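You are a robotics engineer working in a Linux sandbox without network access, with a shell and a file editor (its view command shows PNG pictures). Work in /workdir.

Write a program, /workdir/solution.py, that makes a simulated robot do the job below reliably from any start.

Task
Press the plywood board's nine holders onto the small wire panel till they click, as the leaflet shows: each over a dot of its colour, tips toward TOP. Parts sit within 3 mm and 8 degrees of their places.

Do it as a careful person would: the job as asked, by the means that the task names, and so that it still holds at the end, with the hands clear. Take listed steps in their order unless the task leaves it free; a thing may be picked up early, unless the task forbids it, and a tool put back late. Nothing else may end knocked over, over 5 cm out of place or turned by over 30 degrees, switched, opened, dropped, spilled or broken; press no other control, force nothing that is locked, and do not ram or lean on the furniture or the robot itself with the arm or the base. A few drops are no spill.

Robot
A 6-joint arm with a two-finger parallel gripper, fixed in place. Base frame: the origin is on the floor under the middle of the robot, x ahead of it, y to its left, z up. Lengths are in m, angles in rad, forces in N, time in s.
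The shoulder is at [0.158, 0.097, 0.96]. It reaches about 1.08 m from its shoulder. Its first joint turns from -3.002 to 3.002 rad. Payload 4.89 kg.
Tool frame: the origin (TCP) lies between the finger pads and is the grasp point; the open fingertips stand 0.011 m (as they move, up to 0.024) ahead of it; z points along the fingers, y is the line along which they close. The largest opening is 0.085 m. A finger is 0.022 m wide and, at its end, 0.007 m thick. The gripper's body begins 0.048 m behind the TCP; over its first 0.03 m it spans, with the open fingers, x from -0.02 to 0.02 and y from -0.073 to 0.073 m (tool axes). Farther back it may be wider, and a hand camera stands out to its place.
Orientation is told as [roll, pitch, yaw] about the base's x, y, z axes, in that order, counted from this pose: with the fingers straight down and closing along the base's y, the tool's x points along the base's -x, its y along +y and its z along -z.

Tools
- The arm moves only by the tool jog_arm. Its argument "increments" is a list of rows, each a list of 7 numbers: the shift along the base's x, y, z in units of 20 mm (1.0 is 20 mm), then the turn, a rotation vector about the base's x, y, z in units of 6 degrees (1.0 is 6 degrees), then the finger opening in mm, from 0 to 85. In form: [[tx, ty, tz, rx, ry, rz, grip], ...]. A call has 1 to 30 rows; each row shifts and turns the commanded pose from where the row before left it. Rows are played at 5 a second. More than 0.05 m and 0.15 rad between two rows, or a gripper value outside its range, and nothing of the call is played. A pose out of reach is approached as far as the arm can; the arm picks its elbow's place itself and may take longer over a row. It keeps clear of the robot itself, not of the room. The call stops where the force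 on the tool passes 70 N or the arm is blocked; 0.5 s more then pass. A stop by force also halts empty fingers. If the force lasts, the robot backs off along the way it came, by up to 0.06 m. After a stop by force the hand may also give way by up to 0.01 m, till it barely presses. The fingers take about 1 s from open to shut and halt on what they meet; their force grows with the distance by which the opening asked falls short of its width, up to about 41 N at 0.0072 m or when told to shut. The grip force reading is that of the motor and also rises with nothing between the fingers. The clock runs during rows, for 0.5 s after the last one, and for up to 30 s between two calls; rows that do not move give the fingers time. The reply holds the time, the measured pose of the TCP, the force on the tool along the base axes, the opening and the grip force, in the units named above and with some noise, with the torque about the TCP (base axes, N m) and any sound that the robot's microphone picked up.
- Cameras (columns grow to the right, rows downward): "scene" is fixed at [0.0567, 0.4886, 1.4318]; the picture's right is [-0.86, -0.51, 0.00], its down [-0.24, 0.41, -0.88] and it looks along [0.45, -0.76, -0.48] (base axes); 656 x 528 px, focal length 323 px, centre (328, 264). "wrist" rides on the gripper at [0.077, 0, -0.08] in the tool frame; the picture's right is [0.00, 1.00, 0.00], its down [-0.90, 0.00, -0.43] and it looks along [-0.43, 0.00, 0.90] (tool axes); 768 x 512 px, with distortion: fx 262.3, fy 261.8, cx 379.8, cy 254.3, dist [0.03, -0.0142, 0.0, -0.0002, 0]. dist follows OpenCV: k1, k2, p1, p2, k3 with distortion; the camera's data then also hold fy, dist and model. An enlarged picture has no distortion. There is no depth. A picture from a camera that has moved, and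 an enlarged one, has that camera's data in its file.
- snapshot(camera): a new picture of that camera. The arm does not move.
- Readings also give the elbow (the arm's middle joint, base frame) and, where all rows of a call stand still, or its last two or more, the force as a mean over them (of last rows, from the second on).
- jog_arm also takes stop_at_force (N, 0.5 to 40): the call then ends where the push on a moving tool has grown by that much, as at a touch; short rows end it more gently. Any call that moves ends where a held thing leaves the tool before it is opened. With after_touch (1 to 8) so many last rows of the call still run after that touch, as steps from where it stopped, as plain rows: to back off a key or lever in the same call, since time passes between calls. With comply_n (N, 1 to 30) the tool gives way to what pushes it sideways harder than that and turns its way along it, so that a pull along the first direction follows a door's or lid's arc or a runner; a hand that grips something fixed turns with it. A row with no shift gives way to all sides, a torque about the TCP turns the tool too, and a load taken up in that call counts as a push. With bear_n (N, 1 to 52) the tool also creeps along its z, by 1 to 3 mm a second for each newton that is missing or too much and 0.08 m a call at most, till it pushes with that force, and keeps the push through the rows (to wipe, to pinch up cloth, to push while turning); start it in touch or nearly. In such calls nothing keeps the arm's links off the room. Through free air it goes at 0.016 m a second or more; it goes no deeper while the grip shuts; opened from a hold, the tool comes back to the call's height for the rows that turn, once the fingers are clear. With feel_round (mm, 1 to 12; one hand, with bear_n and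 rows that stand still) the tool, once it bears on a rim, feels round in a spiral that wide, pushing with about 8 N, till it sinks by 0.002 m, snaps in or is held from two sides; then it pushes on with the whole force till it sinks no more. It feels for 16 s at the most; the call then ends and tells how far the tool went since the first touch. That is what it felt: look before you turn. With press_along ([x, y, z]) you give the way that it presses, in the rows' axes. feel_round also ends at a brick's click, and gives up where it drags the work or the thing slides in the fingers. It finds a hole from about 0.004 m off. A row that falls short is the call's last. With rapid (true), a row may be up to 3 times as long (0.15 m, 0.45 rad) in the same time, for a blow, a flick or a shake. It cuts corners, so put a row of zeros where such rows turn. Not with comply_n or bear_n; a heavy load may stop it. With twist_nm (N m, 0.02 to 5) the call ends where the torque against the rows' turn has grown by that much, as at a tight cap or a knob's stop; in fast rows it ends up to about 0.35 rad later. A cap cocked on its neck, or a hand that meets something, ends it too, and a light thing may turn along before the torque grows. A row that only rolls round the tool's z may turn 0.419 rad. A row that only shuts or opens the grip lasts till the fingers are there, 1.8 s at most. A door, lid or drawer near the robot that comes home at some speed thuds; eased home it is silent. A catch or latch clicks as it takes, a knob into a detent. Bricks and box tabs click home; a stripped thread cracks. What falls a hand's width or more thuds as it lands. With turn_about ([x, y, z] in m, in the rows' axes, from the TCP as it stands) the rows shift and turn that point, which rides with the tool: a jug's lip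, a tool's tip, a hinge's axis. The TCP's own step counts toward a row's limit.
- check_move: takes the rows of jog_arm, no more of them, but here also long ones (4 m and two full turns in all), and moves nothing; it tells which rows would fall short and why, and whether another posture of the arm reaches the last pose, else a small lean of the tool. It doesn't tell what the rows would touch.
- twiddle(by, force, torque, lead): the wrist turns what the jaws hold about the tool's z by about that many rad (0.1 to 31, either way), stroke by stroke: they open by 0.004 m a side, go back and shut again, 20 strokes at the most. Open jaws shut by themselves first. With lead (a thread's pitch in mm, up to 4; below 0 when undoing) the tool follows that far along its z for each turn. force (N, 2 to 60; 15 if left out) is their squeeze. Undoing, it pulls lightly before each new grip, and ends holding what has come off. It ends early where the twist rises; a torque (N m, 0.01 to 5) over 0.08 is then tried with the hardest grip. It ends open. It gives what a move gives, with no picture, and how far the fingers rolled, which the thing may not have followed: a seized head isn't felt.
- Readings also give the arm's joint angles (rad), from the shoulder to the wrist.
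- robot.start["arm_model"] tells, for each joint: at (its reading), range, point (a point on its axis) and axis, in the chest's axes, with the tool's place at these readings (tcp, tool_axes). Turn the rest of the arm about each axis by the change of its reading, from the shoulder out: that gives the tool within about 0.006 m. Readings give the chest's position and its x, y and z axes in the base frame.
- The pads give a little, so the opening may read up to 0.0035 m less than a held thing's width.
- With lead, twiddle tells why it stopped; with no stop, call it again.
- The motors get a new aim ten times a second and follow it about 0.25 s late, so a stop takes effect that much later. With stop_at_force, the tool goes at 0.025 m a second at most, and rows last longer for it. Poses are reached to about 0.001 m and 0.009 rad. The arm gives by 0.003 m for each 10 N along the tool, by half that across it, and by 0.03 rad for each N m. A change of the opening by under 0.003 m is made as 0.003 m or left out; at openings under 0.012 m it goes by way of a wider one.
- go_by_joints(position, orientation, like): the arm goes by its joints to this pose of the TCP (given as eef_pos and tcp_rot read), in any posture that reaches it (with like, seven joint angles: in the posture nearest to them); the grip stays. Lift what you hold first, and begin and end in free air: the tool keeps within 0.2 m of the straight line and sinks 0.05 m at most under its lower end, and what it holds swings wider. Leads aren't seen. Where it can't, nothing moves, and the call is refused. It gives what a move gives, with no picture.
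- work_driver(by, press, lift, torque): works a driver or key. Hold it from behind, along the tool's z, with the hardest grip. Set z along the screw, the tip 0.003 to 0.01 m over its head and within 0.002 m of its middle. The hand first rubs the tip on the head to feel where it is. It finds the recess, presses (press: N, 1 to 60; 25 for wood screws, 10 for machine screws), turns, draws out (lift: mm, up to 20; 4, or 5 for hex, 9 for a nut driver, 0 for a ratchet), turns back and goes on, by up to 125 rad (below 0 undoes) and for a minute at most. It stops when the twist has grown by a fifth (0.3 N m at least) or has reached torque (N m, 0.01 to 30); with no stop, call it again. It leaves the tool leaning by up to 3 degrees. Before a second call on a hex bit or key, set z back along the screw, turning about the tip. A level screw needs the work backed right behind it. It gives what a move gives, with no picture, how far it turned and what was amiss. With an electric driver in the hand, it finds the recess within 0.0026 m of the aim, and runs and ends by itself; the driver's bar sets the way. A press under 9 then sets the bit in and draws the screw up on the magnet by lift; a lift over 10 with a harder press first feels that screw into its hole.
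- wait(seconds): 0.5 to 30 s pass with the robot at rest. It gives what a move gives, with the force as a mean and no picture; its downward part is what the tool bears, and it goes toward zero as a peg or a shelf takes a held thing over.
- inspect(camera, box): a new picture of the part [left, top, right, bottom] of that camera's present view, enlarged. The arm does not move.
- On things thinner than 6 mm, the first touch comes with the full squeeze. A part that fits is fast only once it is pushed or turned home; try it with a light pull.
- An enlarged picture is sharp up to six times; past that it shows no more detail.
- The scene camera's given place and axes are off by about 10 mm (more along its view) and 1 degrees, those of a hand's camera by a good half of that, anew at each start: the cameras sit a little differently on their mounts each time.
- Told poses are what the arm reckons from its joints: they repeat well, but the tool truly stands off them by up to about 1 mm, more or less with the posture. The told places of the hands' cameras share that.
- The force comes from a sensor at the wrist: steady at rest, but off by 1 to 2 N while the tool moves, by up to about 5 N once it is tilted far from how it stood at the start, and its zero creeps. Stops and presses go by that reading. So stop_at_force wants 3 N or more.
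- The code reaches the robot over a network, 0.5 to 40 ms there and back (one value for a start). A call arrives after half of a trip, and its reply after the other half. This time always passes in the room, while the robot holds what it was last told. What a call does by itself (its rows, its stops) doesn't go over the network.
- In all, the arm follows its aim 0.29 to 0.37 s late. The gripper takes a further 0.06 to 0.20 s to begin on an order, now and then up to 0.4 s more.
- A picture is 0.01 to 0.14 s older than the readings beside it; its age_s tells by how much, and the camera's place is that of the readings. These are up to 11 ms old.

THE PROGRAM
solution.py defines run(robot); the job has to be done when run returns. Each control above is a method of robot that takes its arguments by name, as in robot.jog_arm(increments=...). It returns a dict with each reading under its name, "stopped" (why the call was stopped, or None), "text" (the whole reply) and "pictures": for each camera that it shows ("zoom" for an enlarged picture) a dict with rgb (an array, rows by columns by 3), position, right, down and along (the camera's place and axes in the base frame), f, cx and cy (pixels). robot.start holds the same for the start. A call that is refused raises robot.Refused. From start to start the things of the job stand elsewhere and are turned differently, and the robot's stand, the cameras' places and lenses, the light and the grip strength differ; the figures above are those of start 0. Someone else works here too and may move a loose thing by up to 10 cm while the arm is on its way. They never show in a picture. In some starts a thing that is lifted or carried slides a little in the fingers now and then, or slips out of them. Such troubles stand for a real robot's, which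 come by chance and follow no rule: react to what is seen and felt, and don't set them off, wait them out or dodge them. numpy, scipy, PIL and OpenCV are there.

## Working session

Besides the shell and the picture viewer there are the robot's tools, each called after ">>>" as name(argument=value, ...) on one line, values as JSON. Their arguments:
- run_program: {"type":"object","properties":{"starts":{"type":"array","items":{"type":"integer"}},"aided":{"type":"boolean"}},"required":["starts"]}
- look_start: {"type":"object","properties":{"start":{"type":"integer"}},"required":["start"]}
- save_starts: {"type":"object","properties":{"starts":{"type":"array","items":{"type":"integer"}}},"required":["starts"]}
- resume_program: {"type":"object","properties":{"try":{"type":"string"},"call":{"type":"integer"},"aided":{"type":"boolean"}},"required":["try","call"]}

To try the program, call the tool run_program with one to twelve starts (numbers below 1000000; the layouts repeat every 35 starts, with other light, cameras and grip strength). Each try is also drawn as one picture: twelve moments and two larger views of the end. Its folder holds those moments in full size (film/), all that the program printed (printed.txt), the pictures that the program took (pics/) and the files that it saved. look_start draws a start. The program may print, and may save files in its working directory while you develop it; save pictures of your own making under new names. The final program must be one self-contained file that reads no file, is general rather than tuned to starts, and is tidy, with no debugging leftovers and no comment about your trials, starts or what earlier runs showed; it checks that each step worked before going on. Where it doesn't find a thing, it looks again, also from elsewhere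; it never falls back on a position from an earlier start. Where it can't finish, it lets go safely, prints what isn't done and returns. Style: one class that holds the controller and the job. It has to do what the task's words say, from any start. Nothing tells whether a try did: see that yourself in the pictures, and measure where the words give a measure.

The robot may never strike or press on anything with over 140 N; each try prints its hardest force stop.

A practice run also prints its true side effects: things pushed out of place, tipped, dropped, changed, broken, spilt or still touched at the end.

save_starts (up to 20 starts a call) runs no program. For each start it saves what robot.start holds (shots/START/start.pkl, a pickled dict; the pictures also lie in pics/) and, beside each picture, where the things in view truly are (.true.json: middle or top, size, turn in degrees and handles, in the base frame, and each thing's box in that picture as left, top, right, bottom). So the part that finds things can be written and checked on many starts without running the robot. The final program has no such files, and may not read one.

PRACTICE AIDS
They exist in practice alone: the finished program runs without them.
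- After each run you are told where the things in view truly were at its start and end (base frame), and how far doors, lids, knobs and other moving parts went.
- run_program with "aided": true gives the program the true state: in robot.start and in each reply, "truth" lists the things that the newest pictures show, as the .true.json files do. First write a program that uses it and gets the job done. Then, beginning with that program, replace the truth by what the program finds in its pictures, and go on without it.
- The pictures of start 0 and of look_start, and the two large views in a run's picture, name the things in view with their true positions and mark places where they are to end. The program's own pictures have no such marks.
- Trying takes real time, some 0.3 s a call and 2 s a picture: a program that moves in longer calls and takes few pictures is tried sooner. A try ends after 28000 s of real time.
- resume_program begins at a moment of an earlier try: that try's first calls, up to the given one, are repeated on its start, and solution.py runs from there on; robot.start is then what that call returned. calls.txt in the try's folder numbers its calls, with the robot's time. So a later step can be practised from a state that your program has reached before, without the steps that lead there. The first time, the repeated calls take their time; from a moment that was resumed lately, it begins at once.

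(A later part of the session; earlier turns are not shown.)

View /workdir/v/m.png

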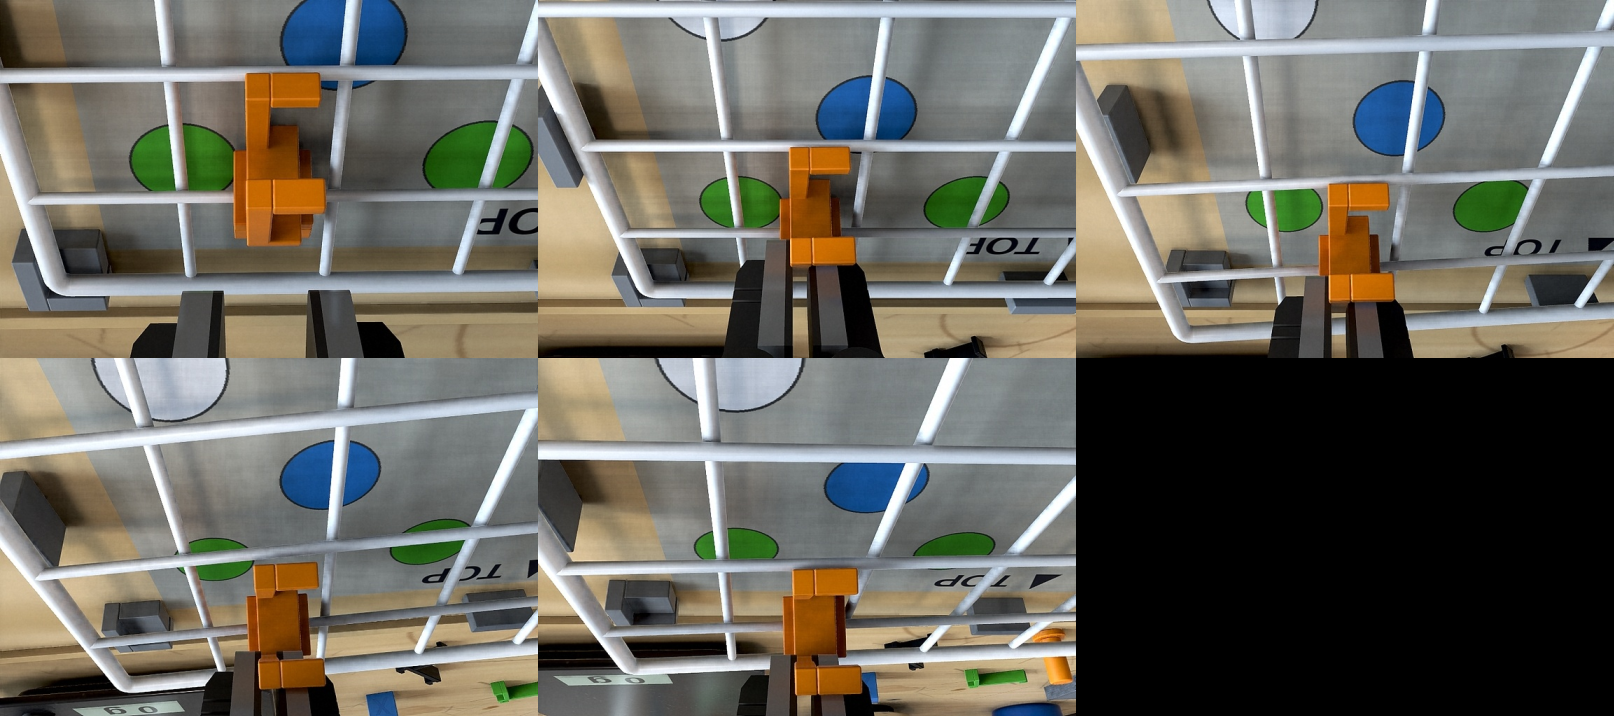

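```bash
cd /workdir; ls; ls dev dev/src; wc -l dev/src/*.py; ls /tmp/*.py; free -m; nproc
```

```text
dev
pics
runs
shots
solution.py
start0
v
dev:
base.py
brd.py
build.py
cal0.npy
cal0.py
cal1.npy
cal2.npy
cal3.npy
cal4.npy
cal5.npy
cal6.npy
cal7.npy
cal8.npy
cal9.npy
drops.pkl
ed.py
geo0.py
load.py
mont.py
sol.py
src
t_drops.py
t_find.py
t_fit.py
t_hand.py
t_ik.py
t_log.py
t_map.py
t_nogrip.py
t_out.py
t_plan.py
t_reg.py
t_stereo.py
t_survey.py
t_tint.py
t_white.py
wires.py
x_collect.py
x_debug.py
x_drop.py
x_resume.py
x_slip.py
x_try1.py
x_watch.py

dev/src:
10_geometry.py
20_shapes.py
30_hand.py
40_pictures.py
50_seeing.py
60_grips.py
70_control.py
75_plan.py
80_actions.py
90_job.py
  139 dev/src/10_geometry.py
  112 dev/src/20_shapes.py
  142 dev/src/30_hand.py
  112 dev/src/40_pictures.py
  427 dev/src/50_seeing.py
   73 dev/src/60_grips.py
  326 dev/src/70_control.py
  177 dev/src/75_plan.py
  223 dev/src/80_actions.py
  137 dev/src/90_job.py
 1868 total
/tmp/a.py
/tmp/b.py
/tmp/c.py
/tmp/e.py
/tmp/t.py
/tmp/x.py
               total        used        free      shared  buff/cache   available
Mem:            3984         321        3625          13         268        3662
Swap:              0           0           0
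2
```

```bash
cd /workdir; cat dev/src/90_job.py dev/src/80_actions.py
```

```text
    # ------------------------------------------------------------ the job

    def park(self):
        """Put the held holder down on the plywood, in whatever way its grip allows."""
        holder = self.held
        holder.pose, grip = self.pose @ holder.in_hand, inverse(holder.in_hand)
        try:
            for rest in holder.shape.rests:
                place = self.set_down_pose(holder, rest, grip, holder.width, self.relief)
                if place is not None:
                    return self.put_down(place)
        except Setback as setback:
            print(setback)
        if self.held:
            self.put_down_by_touch()

    def put_down_by_touch(self):
        """Lower the held holder over the roomiest spot till something touches, and let go."""
        spots, room = free_spots(self.relief)
        spots = apply(self.board, spots[np.argsort(-room)[:60]])
        overhead = np.array([frame(spot + 0.11 * UP) @ spin(roll) @ frame(axes=HAND_DOWN)
                             for spot in spots for roll in np.arange(4) * np.pi / 2])
        goals = overhead[self.clearance(shifted(overhead, -0.07 * UP), self.held.width) > 0]
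        if len(goals):
            self.travel(goals[0])
        self.feel_to(np.r_[self.pose[:2, 3], self.board[2, 3]], 3.0)
        holder = self.let_go()
        self.unsure.append(np.r_[holder.pose[:2, 3], self.board[2, 3] + 10 * MM])

    def wanted(self, step):
        """The holders to deal with for a step: any that lie on the panel, else those of its colour."""
        places = [apply(inverse(self.board) @ holder.pose, holder.shape.middle[None])[0] for holder in self.loose]
        strays = [holder for holder, place in zip(self.loose, places) if (abs(place[:2]) < [0.15, 0.075]).all()]
        return strays or [holder for holder in self.loose if holder.colour == LEAFLET[step][0]]

    def choose_move(self, step):
        """A move for a wanted holder; if none is easy, one that makes room for it."""
        wanted = [(holder, step if holder.colour == LEAFLET[step][0] else None) for holder in self.wanted(step)]
        moves = [self.plan(holder, aim, self.terrain(holder)) for holder, aim in wanted]
        if all(move is None or move.cost > 6.0 for move in moves):
            for holder, aim in wanted:
                moves.append(self.plan_drag(holder, aim))
                for other in self.loose:
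                    if other is not holder and distance_to(other, middle_of(holder.shape, holder.pose)) < 60 * MM:
                        after = self.plan(holder, aim, self.terrain(holder, other))
                        move = after and self.plan(other, None, self.terrain(other))
                        if move:
                            move.cost += after.cost
                            moves.append(move)
        return min(filter(None, moves), key=lambda move: move.cost, default=None)

    def next_move(self, step):
        """Choose a move, having looked closely at the holder that it is for."""
        colour = LEAFLET[step][0]
        self.looked = []
        while self.unsure:
            self.look_closely(self.unsure.pop())
        for _ in range(6):
            if not self.wanted(step):
                self.survey()
            move, wanted = self.choose_move(step), self.wanted(step)
            if not wanted:
                raise Setback(f"no {NAMES[colour]} is to be seen")
            places = [middle_of(holder.shape, holder.pose) for holder in ([move.holder] if move else wanted)]
            unseen = [place for place in places if all(np.linalg.norm(place - other) > 30 * MM for other in self.looked)]
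            if move and not unseen:
                return move
            if not unseen:
                break
            self.look_closely(unseen[0])
        raise Setback(f"there is no way to grip the {NAMES[colour]}")

    def advance(self, step):
        """Make one move toward getting a step done."""
        if self.held:
            return self.park()
        move = self.next_move(step)
        if move.kind == "drag":
            return self.drag(move)
        self.pick_up(move)
        if move.kind == "seat":
            return self.press_home(move.place, step)
        if move.kind == "park":
            return self.park()
        self.put_down(move.place)
        if move.place[2, 2] < 0.9:
            self.poor_spots.append(apply(inverse(self.board), move.place[None, :3, 3])[0])

    def attempt(self, action, *arguments):
        """Do something; say so if it goes wrong."""
        try:
            action(*arguments)
        except (Setback, self.robot.Refused) as trouble:
            print(f"Setback: {trouble}")

    def fit_in_order(self):
        """Go through the leaflet's open steps; return whether all are done."""
        for step in range(len(LEAFLET)):
            self.poor_spots, self.poor_grips = [], []
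            for _ in range(20):
                if step not in self.seated:
                    self.attempt(self.advance, step)
            if step not in self.seated:
                return False
        return True

    def check_panel(self):
        """Look at every fitted holder once more."""
        for step in sorted(self.seated):
            self.go_to_view(self.on_board(*DOTS[step]), self.board[:3, :3] @ [0, -0.05, 0.2], raised=14 * DEG)
            self.check_seat(step)

    def stand_clear(self):
        """End with nothing in the hand and the hand above everything."""
        if self.held:
            self.attempt(self.park)
        if self.held:
            self.feel_to(np.r_[self.pose[:2, 3], self.board[2, 3]], 3.0)
            self.let_go()
        if self.board is not None:
            self.slide(max(self.board[2, 3] + 0.15 - self.pose[2, 3], 0.0) * UP)

    def do_job(self):
        for _ in range(3):
            if self.wood is None:
                self.attempt(self.learn_desk)
        for _ in range(3 if self.wood is not None else 0):
            if len(self.seated) < len(LEAFLET) and self.fit_in_order():
                self.attempt(self.check_panel)
        self.attempt(self.stand_clear)
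        undone = [f"{step + 1} ({NAMES[LEAFLET[step][0]]})" for step in range(len(LEAFLET)) if step not in self.seated]
        print(f"Not done: step {', '.join(undone)}." if undone else "All nine holders are pressed home.")


def run(robot):
    PanelFitter(robot).do_job()

    # ------------------------------------------------------------ handling a holder

    def view_of(self, shape, pose):
        """A picture that a holder at this pose fills."""
        centre = middle_of(shape, pose)
        distance = np.linalg.norm((self.pose @ self.mount)[:3, 3] - centre)
        return self.sorted_view(centre, float(np.clip(distance / (shape.height + 25 * MM) * 1.7, 2, 4.5)))

    def withdraw(self, distance):
        self.slide(-distance * self.pose[:3, 2], step=6 * MM)

    def reach_depth(self, holder, tool):
        """How far the tool must back off from this pose to be clear of the holder."""
        behind = apply(inverse(tool) @ holder.pose, holder.shape.corners)[:, 2].min()
        return max(HOVER, tip_reach(0.0) - behind + 15 * MM)

    def pick_up(self, move):
        """Take a loose holder with the planned grip and lift it."""
        holder, name = move.holder, NAMES[move.holder.colour]
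        back = self.reach_depth(holder, holder.pose @ move.grip)
        self.poor_grips.append(holder.pose @ move.grip)
        self.set_fingers(move.opening)
        self.travel(backed_off(holder.pose @ move.grip, back))
        seen = sight(self.view_of(holder.shape, holder.pose), self.board, holder, holder.pose, self.neighbours(holder))
        shift = middle_of(holder.shape, seen.pose) - middle_of(holder.shape, holder.pose)
        if seen.support < 0.5:
            raise Setback(f"the {name} is no longer where it was")
        holder.pose = shifted(holder.pose, shift)
        goal = holder.pose @ move.grip
        self.settle(backed_off(goal, back))
        if self.feel_to(goal[:3, 3]) > 2.5 * MM:
            self.withdraw(back)
            raise Setback(f"the fingers met something on their way to the {name}")
        self.set_fingers(0)
        if not -4.5 * MM < self.gap - move.width < 2 * MM:
            self.set_fingers(move.opening)
            self.withdraw(back)
            raise Setback(f"the grip on the {name} failed")
        holder.in_hand, holder.width = inverse(self.pose) @ holder.pose, self.gap
        holder.in_hand = frame(holder.in_hand[:3, 3] * [1, 0, 1] + inverse(move.grip)[:3, 3] * [0, 1, 0],
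                               move.grip[:3, :3].T)
        self.held, self.loose = holder, [other for other in self.loose if other is not holder]
        self.relief = self.terrain()
        self.free_from_wires()
        self.slide((goal[2, 3] + HOVER - self.pose[2, 3]) * UP, step=6 * MM)
        exposure = SAFE_FRONT - apply(inverse(self.board), holder.pose[None, :3, 3])[0, 1]
        if exposure > 40 * MM:  # away from the desk's edge before anything else
            self.play(self.route(shifted(self.pose, exposure * self.board[:3, 1])) or [])

    def wires_below(self):
        """Where the hand camera shows the wires under the held holder, and how clearly."""
        holder = self.held
        holder.pose = self.pose @ holder.in_hand
        centre = middle_of(holder.shape, holder.pose)
        below = np.clip(apply(inverse(self.board), centre[None])[0], [-0.13, -0.055, 0.0], [0.13, 0.055, 0.0])
        view = self.sorted_view(self.on_board(*below), 2.5)
        wires, support = sight_wires(view, self.board, [holder, *self.neighbours()], below)
        return apply(wires, below[None])[0], support

    def free_from_wires(self):
        """Work the held holder out from between the wires, and see that the loose panel stays down."""
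        start, way = self.pose, self.way_out()
        if not way:
            return
        place, support = self.wires_below()
        for _ in range(4):
            if not self.play(way, stop_at_force=8.0):
                new_place, new_support = self.wires_below()
                if new_support > 0.7 * support and np.linalg.norm(new_place - place) < 2.5 * MM:
                    return
            reached = np.argmin([abs(pose - self.pose).sum() for pose in way])
            self.play([*way[reached::-1], start])
            way = self.way_out()
        self.loose.append(self.let_go())
        raise Setback("the holder is caught on the wires")

    def hover_over(self, place):
        """Carry the held holder to just above a place and see how it sits in the fingers; return the view."""
        holder, name = self.held, NAMES[self.held.colour]
        for _ in range(3):
            self.travel(shifted(place @ inverse(holder.in_hand), HOVER * UP))
            expected = self.pose @ holder.in_hand
            view = self.view_of(holder.shape, expected)
            seen = sight_in_hand(view, self.board, holder)
            if seen.support < 0.5:
                raise Setback(f"the {name} can't be made out between the fingers")
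            holder.pose, holder.in_hand = seen.pose, inverse(self.pose) @ seen.pose
            if apart(holder.shape, seen.pose, expected) < 2.5 * MM:
                return view
            if not self.entry(place[None] @ inverse(holder.in_hand), holder.width, holder.width + FINGER_ROOM, self.relief)[0]:
                break
        raise Setback(f"the {name} has slid too far in the fingers")

    def lower_to(self, goal, force):
        """Come straight down on a pose from above; return how far above it something was touched."""
        self.settle(shifted(goal, HOVER * UP))
        self.zero = self.force_at_rest()
        return self.feel_to(goal[:3, 3] - 4 * MM * UP, force) - 4 * MM

    def rise_over(self, goal):
        self.slide(goal[:3, 3] + HOVER * UP - self.pose[:3, 3], step=6 * MM)

    def let_go(self):
        """Open the fingers around the held holder and draw them back."""
        holder, self.held = self.held, None
        holder.pose = self.pose @ holder.in_hand
        self.set_fingers(holder.width + FINGER_ROOM)
        self.withdraw(self.reach_depth(holder, self.pose))
        return holder

    def put_down(self, place):
        """Set the held holder on the plywood."""
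        self.hover_over(place)
        goal = place @ inverse(self.held.in_hand)
        if self.lower_to(goal, 3.0) > 5 * MM:
            self.rise_over(goal)
            self.hover_over(place)
            goal = place @ inverse(self.held.in_hand)
            if self.lower_to(goal, 3.0) > 5 * MM:
                self.rise_over(goal)
                self.poor_spots.append(apply(inverse(self.board), place[None, :3, 3])[0])
                self.unsure.append(place[:3, 3])
                raise Setback("something lies where the holder was to be put down")
        self.loose.append(self.let_go())
        self.relief = self.terrain()

    def drag(self, move):
        """Slide a holder to a roomier place with the shut fingertips on top of it."""
        self.poor_grips.append(move.tool)
        self.set_fingers(0)
        self.travel(shifted(move.tool, HOVER * UP))
        if self.feel_to(move.tool[:3, 3] - 4 * MM * UP, 3.0) < 8 * MM and self.reply["stopped"]:
            self.slide(-MM * UP)
            self.slide(move.way, step=3 * MM, stop_at_force=8.0)
        self.slide(HOVER * UP, step=6 * MM)
        self.unsure.append(middle_of(move.holder.shape, move.holder.pose) + move.way / 2)

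    # ------------------------------------------------------------ pressing a holder home

    def force_at_rest(self):
        self.play([self.pose] * 3)
        return np.array(self.reply["wrist_force"])

    def load_to(self, force, till_click=False):
        """Lower or raise the aim in small steps till the hand pushes straight down with a force."""
        for _ in range(30):
            felt = np.array(self.reply["wrist_force"]) - self.zero
            if abs(felt[2] - force) < 1.5 or (till_click and self.clicked):
                return
            aim = np.r_[0.15 * felt[:2], np.clip(0.35 * (felt[2] - force), -2.0, 5.0)] * MM
            self.play([shifted(self.pose, aim)] * 3)

    def push_till_click(self):
        """Push down ever harder till it clicks, then ease off.

        The panel lies loose in its brackets, so the hand must never pull on a seated holder.
        """
        self.load_to(PRESS_LIMIT, till_click=True)
        self.load_to(2.0)

    def registered(self, view, place, holders):
        """A place on the panel, corrected by where a view shows the wires around it."""
        crossing = apply(inverse(self.board), place[None, :3, 3])[0] * [1, 1, 0]
        wires, support = sight_wires(view, self.board, holders, crossing)
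        return wires @ inverse(self.board) @ place if support > 0.55 else place

    def straddle(self, place):
        """Lower the held holder till its legs straddle both wires of its crossing."""
        highest = -np.inf
        for x, y in ((0, 0), (-1.3, 0), (1.3, 0), (0, 1.2), (0, -1.2), (-2.6, 0), (2.6, 0)):
            seat = self.registered(self.hover_over(place), place, [self.held, *self.neighbours()])
            goal = seat @ inverse(self.held.in_hand) @ frame([x * MM, y * MM, 0.0])
            if self.lower_to(goal, 8.0) < 5 * MM or self.clicked or self.pose[2, 3] < highest - 5.5 * MM:
                return
            highest = max(highest, self.pose[2, 3])
            self.rise_over(goal)
        raise Setback(f"the legs of the {NAMES[self.held.colour]} don't go over the wires")

    def press_on_top(self, holder):
        """Press a holder that stands on its crossing with the shut fingertips; return whether it is down."""
        top = holder.pose[:3, 3] + holder.shape.height * UP
        goal = frame(top - tip_reach(0.0) * self.pose[:3, 2], self.pose[:3, :3])
        self.set_fingers(0)
        down = abs(self.lower_to(goal, 4.0)) < 3 * MM
        if down:
            self.push_till_click()
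        self.rise_over(goal)
        return down

    def sits_at(self, holder, place):
        """Whether the hand camera shows the holder at this place on the panel."""
        view, others = self.view_of(holder.shape, place), self.neighbours(holder)
        place = self.registered(view, place, [holder, *others])
        seen = sight(view, self.board, holder, place, others)
        return seen.support > 0.5 and apart(holder.shape, seen.pose, place) < 3 * MM

    def check_seat(self, step):
        """See that a fitted holder is on its crossing; if a closer look finds it off there, it counts as loose."""
        holder = self.seated[step]
        if self.sits_at(holder, holder.pose):
            return
        del self.seated[step]
        self.look_closely(middle_of(holder.shape, holder.pose))
        elsewhere = [other for other in self.loose if np.linalg.norm((other.pose - holder.pose)[:3, 3]) > 4 * MM]
        if len(elsewhere) == len(self.loose) and self.missing(holder.colour) <= 0:
            raise Setback(f"the {NAMES[holder.colour]} is off its crossing")
        self.loose, self.seated[step] = elsewhere, holder
        self.relief = self.terrain()

    def press_home(self, place, step):
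        """Press the held holder onto its crossing till it clicks, and let go."""
        self.clicked = False
        self.straddle(place)
        self.push_till_click()
        holder = self.let_go()
        holder.pose = place
        if not (self.clicked or (self.sits_at(holder, place) and self.press_on_top(holder))):
            self.unsure.append(middle_of(holder.shape, place))
            raise Setback(f"the {NAMES[holder.colour]} didn't click")
        self.seated[step] = holder
        self.relief = self.terrain()
        self.check_seat(step)
```

```bash
cd /workdir; cat dev/src/10_geometry.py dev/src/20_shapes.py dev/src/30_hand.py
```

```text
"""Press the nine holders onto the wire panel, in the leaflet's order.

The hand camera finds the panel by its printed dots, which also calibrate the camera's mount.
Each holder is located by fitting its shape to several views.  A holder that lies on its side is
taken with a leaning hand and stood up on the board, then taken from above, pressed onto its wire
crossing until it clicks, and checked with a light pull and a look.

Poses are 4x4 matrices in the robot's base frame.  The board's frame has its origin on the plywood
under the panel's middle, y toward TOP and z up.  A holder's frame has its origin between the ends
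of its legs, y toward its tips and z away from the legs.
"""
from functools import cache
from itertools import combinations, cycle
from types import SimpleNamespace as Record

import cv2
import numpy as np
from scipy import ndimage
from scipy.optimize import least_squares
from scipy.spatial import ConvexHull
from scipy.spatial.transform import Rotation

MM = 0.001
DEG = np.pi / 180
UP = np.array([0.0, 0.0, 1.0])

# The leaflet's steps: the holder's colour and its wire crossing, in cells from the panel's middle.
LEAFLET = [("black", -3, 1), ("orange", -1, 1), ("green", 1, 1), ("green", 3, 1),
           ("blue", -2, 0), ("blue", 2, 0), ("white", -3, -1), ("white", 0, -1), ("white", 3, -1)]
NAMES = {"black": "caliper sleeve", "orange": "pliers fork", "green": "long clip hook",
         "blue": "pen loop", "white": "short clip hook"}
PITCH = 36.5 * MM
DOTS = np.array([[column * PITCH, row * PITCH, 0.0] for _, column, row in LEAFLET])
DOT_RADIUS = 13.5 * MM
BOARD_THICKNESS = 9 * MM
SEAT_HEIGHT = 2.2 * MM
SEARCH_AREA = np.array([[-0.43, -0.15], [0.43, 0.23]])
DESK_FRONT = -0.125
SAFE_FRONT = -0.02
HOVER = 35 * MM
TEST_LIFT = 16 * MM
FINGER_ROOM = 9 * MM
PRESS_LIMIT = 55.0


# ---------------------------------------------------------------- geometry

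def unit(v):
    return v / (np.linalg.norm(v, axis=-1, keepdims=True) + 1e-12)


def dot(a, b):
    return (a * b).sum(-1)


def frame(position=(0.0, 0.0, 0.0), axes=np.eye(3)):
    """Pose(s) from position(s) and rotation matrices."""
    position, axes = np.asarray(position, float), np.asarray(axes, float)
    pose = np.zeros(np.broadcast_shapes(position.shape[:-1], axes.shape[:-2]) + (4, 4))
    pose[..., :3, :3], pose[..., :3, 3], pose[..., 3, 3] = axes, position, 1.0
    return pose


def turn(vector):
    """Rotation matrices of rotation vectors."""
    vector = np.asarray(vector, float)
    return Rotation.from_rotvec(vector.reshape(-1, 3)).as_matrix().reshape(vector.shape + (3,))


def spin(angle):
    """Pose(s) turned about z."""
    return frame(axes=turn(np.multiply.outer(angle, UP)))


def inverse(pose):
    axes = np.swapaxes(pose[..., :3, :3], -1, -2)
    return frame(-(axes @ pose[..., :3, 3:])[..., 0], axes)


def apply(pose, points):
    """Points (n, 3) moved by each pose."""
    return points @ np.swapaxes(pose[..., :3, :3], -1, -2) + pose[..., None, :3, 3]


def shifted(pose, offset):
    return frame(offset) @ pose


def difference(a, b):
    """The shift and the rotation vector that take pose a to pose b."""
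    return b[:3, 3] - a[:3, 3], Rotation.from_matrix(b[:3, :3] @ a[:3, :3].T).as_rotvec()


def grid(*axes):
    """All combinations of the given coordinates, one per row."""
    return np.stack(np.meshgrid(*axes, indexing="ij"), -1).reshape(-1, len(axes))


def box(x0, x1, y0, y1, z0, z1):
    """The lowest and the highest corner of a box that is given in mm."""
    return np.sort(np.array([[x0, y0, z0], [x1, y1, z1]]) * MM, axis=0)


def corners(bounds):
    return grid(*bounds.T)


def skin(bounds, step):
    """Points on the surface of a box, at most a step apart."""
    points = grid(*[np.linspace(a, b, int(np.ceil((b - a) / step)) + 1) for a, b in bounds.T])
    return points[((points == bounds[0]) | (points == bounds[1])).any(1)]


def board_boxes():
    """The plywood with its rim and name plate; the panel's brackets; its frame; its wires."""
    wood = [box(-300, 300, -96, 104, -9, 0), box(-300, 300, -96, -90, 0, 4),
            box(-300, 300, 98, 104, 0, 4), box(-300, -294, -96, 104, 0, 4),
            box(294, 300, -96, 104, 0, 4), box(-290, -170, 92, 98, 0, 24)]
    brackets, border = [], []
    for a in (-1, 1):
        border += [box(-149, 149, 70 * a, 76 * a, 7, 13), box(143 * a, 149 * a, -76, 76, 7, 13)]
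        brackets += [box(-12, 12, 76 * a, 82.5 * a, 0, 12), box(149 * a, 155.5 * a, -12, 12, 0, 12)]
        for b in (-1, 1):
            brackets += [box(149 * a, 155.5 * a, 60 * b, 82.5 * b, 0, 12), box(133 * a, 149 * a, 76 * b, 82.5 * b, 0, 12),
                         box(134 * a, 149 * a, 61 * b, 76 * b, 0, 7)]
    wires = [box(x - 1.5, x + 1.5, -73, 73, 7, 10) for x in np.arange(-3, 4) * PITCH / MM]
    wires += [box(-146, 146, y - 1.5, y + 1.5, 10, 13) for y in np.arange(-1, 2) * PITCH / MM]
    return wood, brackets, border, wires


def rod_axis(bounds):
    """Points along the axis of the round rod that fills a box, each with the rod's radius."""
    radius = (bounds[1] - bounds[0]).min() / 2
    first, last = bounds[0] + radius, bounds[1] - radius
    return np.linspace([*first, radius], [*last, radius], int(np.linalg.norm(last - first) / (1.2 * MM)))


WOOD, BRACKETS, BORDER, WIRES = board_boxes()
RODS = np.vstack([rod_axis(bounds) for bounds in BORDER + WIRES])


# ---------------------------------------------------------------- the holders' shapes

def holder_pieces(colour):
    """The convex pieces of a holder, each as its corner points."""
    leg = np.vstack([corners(box(1.85, 9, 1.85, 9, 2, 10)), corners(box(2.85, 8, 2.85, 8, 0, 0))[::2]])
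    pieces = [leg * [a, b, 1] for a in (-1, 1) for b in (-1, 1)]
    boxes = [box(-9, 9, -9, 9, 10, 15)]
    if colour == "black":
        boxes += [box(9.5 * a, 12 * a, -9, 9, 15, 22) for a in (-1, 1)] + [box(-12, 12, -9, 9, 22, 25)]
    elif colour == "orange":
        boxes += [box(-14, 14, -6, 6, 15, 18)]
        for a in (-1, 1):
            boxes += [box(8 * a, 14 * a, -6, -1, 18, 45), box(8 * a, 14 * a, -1, 9, 41, 45)]
    elif colour == "blue":
        for k in range(16):
            radius, y, angle = grid([6.55, 9.7], [-7, 7], np.array([k - 0.5, k + 0.5]) * np.pi / 8).T
            pieces.append(np.stack([radius * np.cos(angle), y, 23.5 + radius * np.sin(angle)], -1) * MM)
    else:
        top = 57 if colour == "green" else 33
        boxes += [box(-4.5, 4.5, -6, -1, 15, top), box(-4.5, 4.5, -1, 9, top - 4, top)]
    return pieces + [corners(b) for b in boxes]


def face_planes(piece):
    """The planes of a convex piece's faces, repeated to make ten."""
    planes = ConvexHull(piece).equations
    distinct = np.unique(np.round(planes * [1, 1, 1, 100], 4) + 0.0, axis=0, return_index=True)[1]
    return np.resize(planes[distinct], (10, 4))


def inside(planes, points):
    """Which points lie in any of the convex pieces with these planes."""
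    return np.any([(points @ faces[:, :3].T + faces[:, 3] < 1e-6).all(-1) for faces in planes], axis=0)


def blocked(planes, points, eye):
    """Which points are hidden from the eye by the convex pieces with these planes."""
    normals, offsets = planes[..., :3].reshape(-1, 3).T, planes[..., 3].ravel()
    size = (len(points), *planes.shape[:2])
    rate = ((eye - points) @ normals).reshape(size)
    reach = -(points @ normals + offsets + 0.04 * MM).reshape(size) / np.where(rate == 0, 1e-12, rate)
    enter, leave = np.where(rate < 0, reach, 0).max(2), np.where(rate >= 0, reach, 1).min(2)
    return (enter < leave).any(1)


def creases(pieces, planes):
    """Points along the edges at which the surface bends sharply, and the edges' directions."""
    points, directions = [], []
    for piece, faces in zip(pieces, planes):
        touching = abs(piece @ faces[:, :3].T + faces[:, 3]) < 1e-7
        for a, b in combinations(range(len(piece)), 2):
            if len(np.unique(faces[touching[a] & touching[b]], axis=0)) > 1:
                count = max(1, round(np.linalg.norm(piece[b] - piece[a]) / (1.3 * MM)))
                points += list(piece[a] + np.outer((np.arange(count) + 0.5) / count, piece[b] - piece[a]))
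                directions += [unit(piece[b] - piece[a])] * count
    points, directions = np.array(points), np.array(directions)
    across = unit(np.cross(directions, [0.3, 0.5, 0.8]))
    solid = np.mean([inside(planes, points + 0.1 * MM * (np.cos(a) * across + np.sin(a) * np.cross(directions, across)))
                     for a in np.arange(36) * 10 * DEG], axis=0)
    sharp = (abs(solid - 0.5) > 0.1) & (solid < 0.9)
    return points[sharp], directions[sharp]


def spread_out(points, count):
    """Some of the points, as far from each other as can be."""
    chosen, distance = [], np.linalg.norm(points - points.mean(0), axis=1)
    for _ in range(count):
        chosen.append(points[distance.argmax()])
        distance = np.minimum(distance, np.linalg.norm(points - chosen[-1], axis=1))
    return np.array(chosen)


def side_rests(hull, weight_centre):
    """The poses in which a holder lies on each of its four sides, with its top end toward x."""
    normals, offsets = hull.equations[:, :3], hull.equations[:, 3]
    rests = []
    for side in turn(np.outer(np.arange(4) * np.pi / 2, UP))[:, 0]:
        face = np.argmin(-(normals @ weight_centre + offsets) / np.maximum(normals @ side, 1e-9))
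        across = unit(np.cross(UP, normals[face]))
        rests.append(frame(-offsets[face] * UP, [np.cross(normals[face], across), across, -normals[face]]))
    return rests


@cache
def holder_shape(colour):
    """All that is needed to see a holder and to keep clear of it."""
    pieces = holder_pieces(colour)
    planes = np.array([face_planes(piece) for piece in pieces])
    edges, directions = creases(pieces, planes)
    vertices = np.vstack(pieces)
    ticks = [np.arange(-15, 15, 0.5), np.arange(-10, 10, 0.5), np.arange(-1, 58, 0.5)]
    cells = (grid(*ticks) + 0.25) * MM
    solid = np.concatenate([inside(planes, part) for part in np.array_split(cells, 8)]).reshape([len(t) for t in ticks])
    roomy = np.pad(solid, 10)
    distances = np.where(roomy, 0.5 - ndimage.distance_transform_edt(roomy), ndimage.distance_transform_edt(~roomy) - 0.5)
    hull, weight_centre = ConvexHull(vertices), cells[solid.ravel()].mean(0)
    return Record(pieces=pieces, planes=planes, edges=edges, directions=directions,
                  probes=spread_out(edges, 48), corners=vertices[hull.vertices],
                  surface=cells[(solid & ~ndimage.binary_erosion(solid)).ravel()],
                  weight_centre=weight_centre, middle=UP * vertices[:, 2].max() / 2,
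                  height=vertices[:, 2].max(), symmetric=colour in ("black", "blue"),
                  rests=[np.eye(4), *side_rests(hull, weight_centre)],
                  distances=np.float32(distances * 0.5 * MM), origin=cells[0] - 5.25 * MM)


def gap_to_rods(shape, poses, rods):
    """How far a holder stays from some of the panel's rods, at poses in the board's frame."""
    index = ((apply(inverse(poses), rods[:, :3]) - shape.origin) / (0.5 * MM)).astype(int)
    index = np.clip(index, 0, np.array(shape.distances.shape) - 1)
    return (shape.distances[index[..., 0], index[..., 1], index[..., 2]] - rods[:, 3]).min(-1, initial=3 * MM)

# ---------------------------------------------------------------- the hand and the arm

PAD_HALF_WIDTH = 11 * MM
PAD_LENGTH = 37.5 * MM
WIDE_OPEN = 85 * MM
HAND_DOWN = np.diag([-1.0, 1.0, -1.0])


def tip_reach(opening):
    """How far the fingertips stand ahead of the TCP: they swing on links of 57.5 mm."""
    return np.sqrt((57.5 * MM) ** 2 - (opening / 2 - 5.5 * MM) ** 2) - 33 * MM


# A finger's boxes have y counted from its pad's face and z from its tip.
FINGER_BOXES = [box(-11, 11, 0, 7.5, -38, 0), box(-8, 8, 7, 14.5, -38, -10)]
LINK_BOXES = [box(-14, 14, 2, 34, -52, -36), box(-19.5, 19.5, 2, 14, -66, -38)]
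BODY_BOXES = [box(-20, 20, -73, 73, -80, -48), box(-55, -30, -14, 14, -110, -62),
              box(58, 97, -18, 18, -108, -66), box(35, 60, -8, 8, -118, -90)]
FINGER_POINTS = np.vstack([skin(FINGER_BOXES[0], 2.8 * MM), skin(FINGER_BOXES[1], 4 * MM)])
TIP_POINTS = skin(box(-11, 11, 0, 7.5, 0, 0), 7.5 * MM)
LINK_POINTS = np.vstack([skin(b, 8 * MM) for b in LINK_BOXES])
BODY_POINTS = np.vstack(
    [skin(b, 14 * MM) for b in BODY_BOXES]
    + [[0.04 * np.cos(a), 0.04 * np.sin(a), -z]
       for a, z in grid(np.arange(16) * np.pi / 8, np.arange(0.08, 0.2, 0.015))])


def on_both_fingers(points, opening):
    """Points of a finger, in the tool's frame, for both fingers at each opening."""
    opening = np.asarray(opening, float)
    right = points + np.stack([0 * opening, opening / 2, tip_reach(opening)], -1)[..., None, :]
    return np.concatenate([right, right * [1, -1, 1]], -2)


def arm_measures(start):
    """Link lengths and joint ranges of the six-joint arm, from the model that it tells."""
    model = start["arm_model"]
    point, across = np.array(model["point"]), np.array(model["axis"][1])

    def length(a, b):
        return np.linalg.norm(np.cross(point[b] - point[a], across))

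    to_tcp = np.array(model["tcp"]) - point[5]
    return Record(shoulder=point[0] + start["chest position"], upper=length(1, 3), fore=length(3, 4),
                  side=dot(point[5] - point[0], across), wrist=abs(dot(to_tcp, model["axis"][5])),
                  hand=abs(dot(to_tcp, model["axis"][6])),
                  ranges=np.array(model["range"])[[0, 1, 3, 4, 5, 6]])


def posture(arm, pose, spare=0.1):
    """The elbow-up posture for each tool pose: is it in reach, its angles, points along the arm.

    The angles are the arm's heading, the wrist's pitch and sideways swing, and the hand's roll.
    A pose counts as in reach if the joints have some range to spare.
    """
    x, z = pose[..., :3, 0], pose[..., :3, 2]
    centre = pose[..., :3, 3] - arm.hand * z - arm.shoulder
    spread = np.maximum(np.hypot(centre[..., 0], centre[..., 1]), arm.side)
    heading = np.arctan2(centre[..., 1], centre[..., 0]) - np.arcsin(arm.side / spread)
    ahead = np.stack([np.cos(heading), np.sin(heading), 0 * heading], -1)
    left = np.cross(UP, ahead)
    link = unit(np.cross(z, left))
    wrist = centre - arm.wrist * link
    out, high = dot(wrist, ahead), wrist[..., 2]
    bend = (out ** 2 + high ** 2 - arm.upper ** 2 - arm.fore ** 2) / (2 * arm.upper * arm.fore)
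    bend = np.arccos(np.clip(bend, -1, 1))
    lift = np.arctan2(out, high) - np.arctan2(arm.fore * np.sin(bend), arm.upper + arm.fore * np.cos(bend))
    pitch = np.arctan2(-link[..., 2], dot(link, ahead))
    swing = np.arccos(np.clip(dot(z, left), -1, 1))
    roll = np.arctan2(-dot(x, np.cross(z, link)), -dot(x, link))
    joints = np.stack([heading, lift, bend, lift + bend - pitch, swing, roll], -1)
    reachable = (np.minimum(joints - arm.ranges[:, 0], arm.ranges[:, 1] - joints) > 0.03 + spare).all(-1)
    reachable &= (bend > 0.16 + spare) & (np.sin(swing) > 0.33 + spare) & (spread > 0.29 + spare / 5)
    elbow = arm.upper * (ahead * np.sin(lift)[..., None] + UP * np.cos(lift)[..., None])
    fore_end = wrist - arm.side * left
    points = [centre + 0.04 * z, centre - 0.02 * z, wrist + 0.04 * link, wrist - 0.02 * link,
              wrist - 0.06 * left, fore_end - 0.02 * left]
    points += [fore_end + share * (elbow - fore_end) for share in np.arange(1, 9) / 8]
    return reachable, np.stack([heading, pitch, swing, roll], -1), np.stack(points, -2) + arm.shoulder


def glide(arm, start, goal, step, turn_step):
    """Poses on the straight way from start to goal, the hand turning as its joints allow."""
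    first, last = posture(arm, np.stack([start, goal]))[1]
    way = goal[:3, 3] - start[:3, 3]
    for count in range(max(1, int(np.ceil(np.linalg.norm(way) / step))), 500):
        share = np.linspace(0, 1, count + 1)[:, None]
        heading, pitch, swing, roll = (first + share * (last - first)).T[..., None]
        ahead = np.concatenate([np.cos(heading), np.sin(heading), 0 * heading], -1)
        left = np.cross(UP, ahead)
        link = ahead * np.cos(pitch) - UP * np.sin(pitch)
        z = np.cross(left, link) * np.sin(swing) + left * np.cos(swing)
        x = -link * np.cos(roll) - np.cross(z, link) * np.sin(roll)
        axes = np.stack([x, np.cross(z, x), z], -1)
        if (1 + 2 * np.cos(turn_step) <= (axes[1:] * axes[:-1]).sum((1, 2))).all():
            break
    return frame(start[:3, 3] + share * way, axes)[1:]


# ---------------------------------------------------------------- what is in the way

def height_field(points, area, cell):
    """The highest point in each cell of an area of the board's frame; at least the desk."""
    size = np.round((area[1] - area[0]) / cell).astype(int)
    heights = np.full(size, -BOARD_THICKNESS, np.float32)
    index = np.floor((points[:, :2] - area[0]) / cell).astype(int)
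    inside = ((index >= 0) & (index < size)).all(1)
    np.maximum.at(heights, tuple(index[inside].T), points[inside, 2].astype(np.float32))
    return Record(heights=heights, origin=area[0], cell=cell)


def padded(field, radius, squash=1.0):
    """The heights at which the middle of a ball, flattened by a factor, rests on the field."""
    steps = np.arange(-int(radius / field.cell + 0.5), int(radius / field.cell + 0.5) + 1) * field.cell
    gap = np.maximum(np.hypot(*np.meshgrid(steps, steps)) - field.cell / 2, 0)
    ball = np.sqrt(np.maximum(radius ** 2 - gap ** 2, 0))
    heights = ndimage.grey_dilation(field.heights, footprint=gap < radius, structure=squash * ball)
    return Record(heights=heights, origin=field.origin, cell=field.cell)


def headroom(field, points):
    """How far points of the board's frame stand above the field."""
    index = ((points[..., :2] - field.origin) / field.cell).astype(int)
    index = np.clip(index, 0, np.array(field.heights.shape) - 1)
    return points[..., 2] - field.heights[index[..., 0], index[..., 1]]


def relief(points):
    """Padded height fields for the fingers (three margins), their links, the hand and the arm."""
    near = height_field(points, NEAR_AREA, MM)
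    whole = np.array([[-1.0, -0.5], [1.0, 0.7]])
    return Record(bare=near, fingers=[padded(near, r * MM, 0.6) for r in (0.9, 1.8, 3.2)],
                  links=padded(height_field(points, whole, 2.5 * MM), 5 * MM),
                  body=padded(height_field(points, whole, 5 * MM), 11 * MM),
                  arm=padded(height_field(points, whole, 12 * MM), 60 * MM))


BOARD_POINTS = np.vstack([grid(np.arange(a[0], b[0], 0.9 * MM), np.arange(a[1], b[1], 0.9 * MM), b[2:])
                          for a, b in WOOD + BRACKETS + BORDER + WIRES])
NEAR_AREA = np.array([[-0.5, -0.25], [0.5, 0.3]])
BARE_BOARD = height_field(BOARD_POINTS, NEAR_AREA, MM)
```

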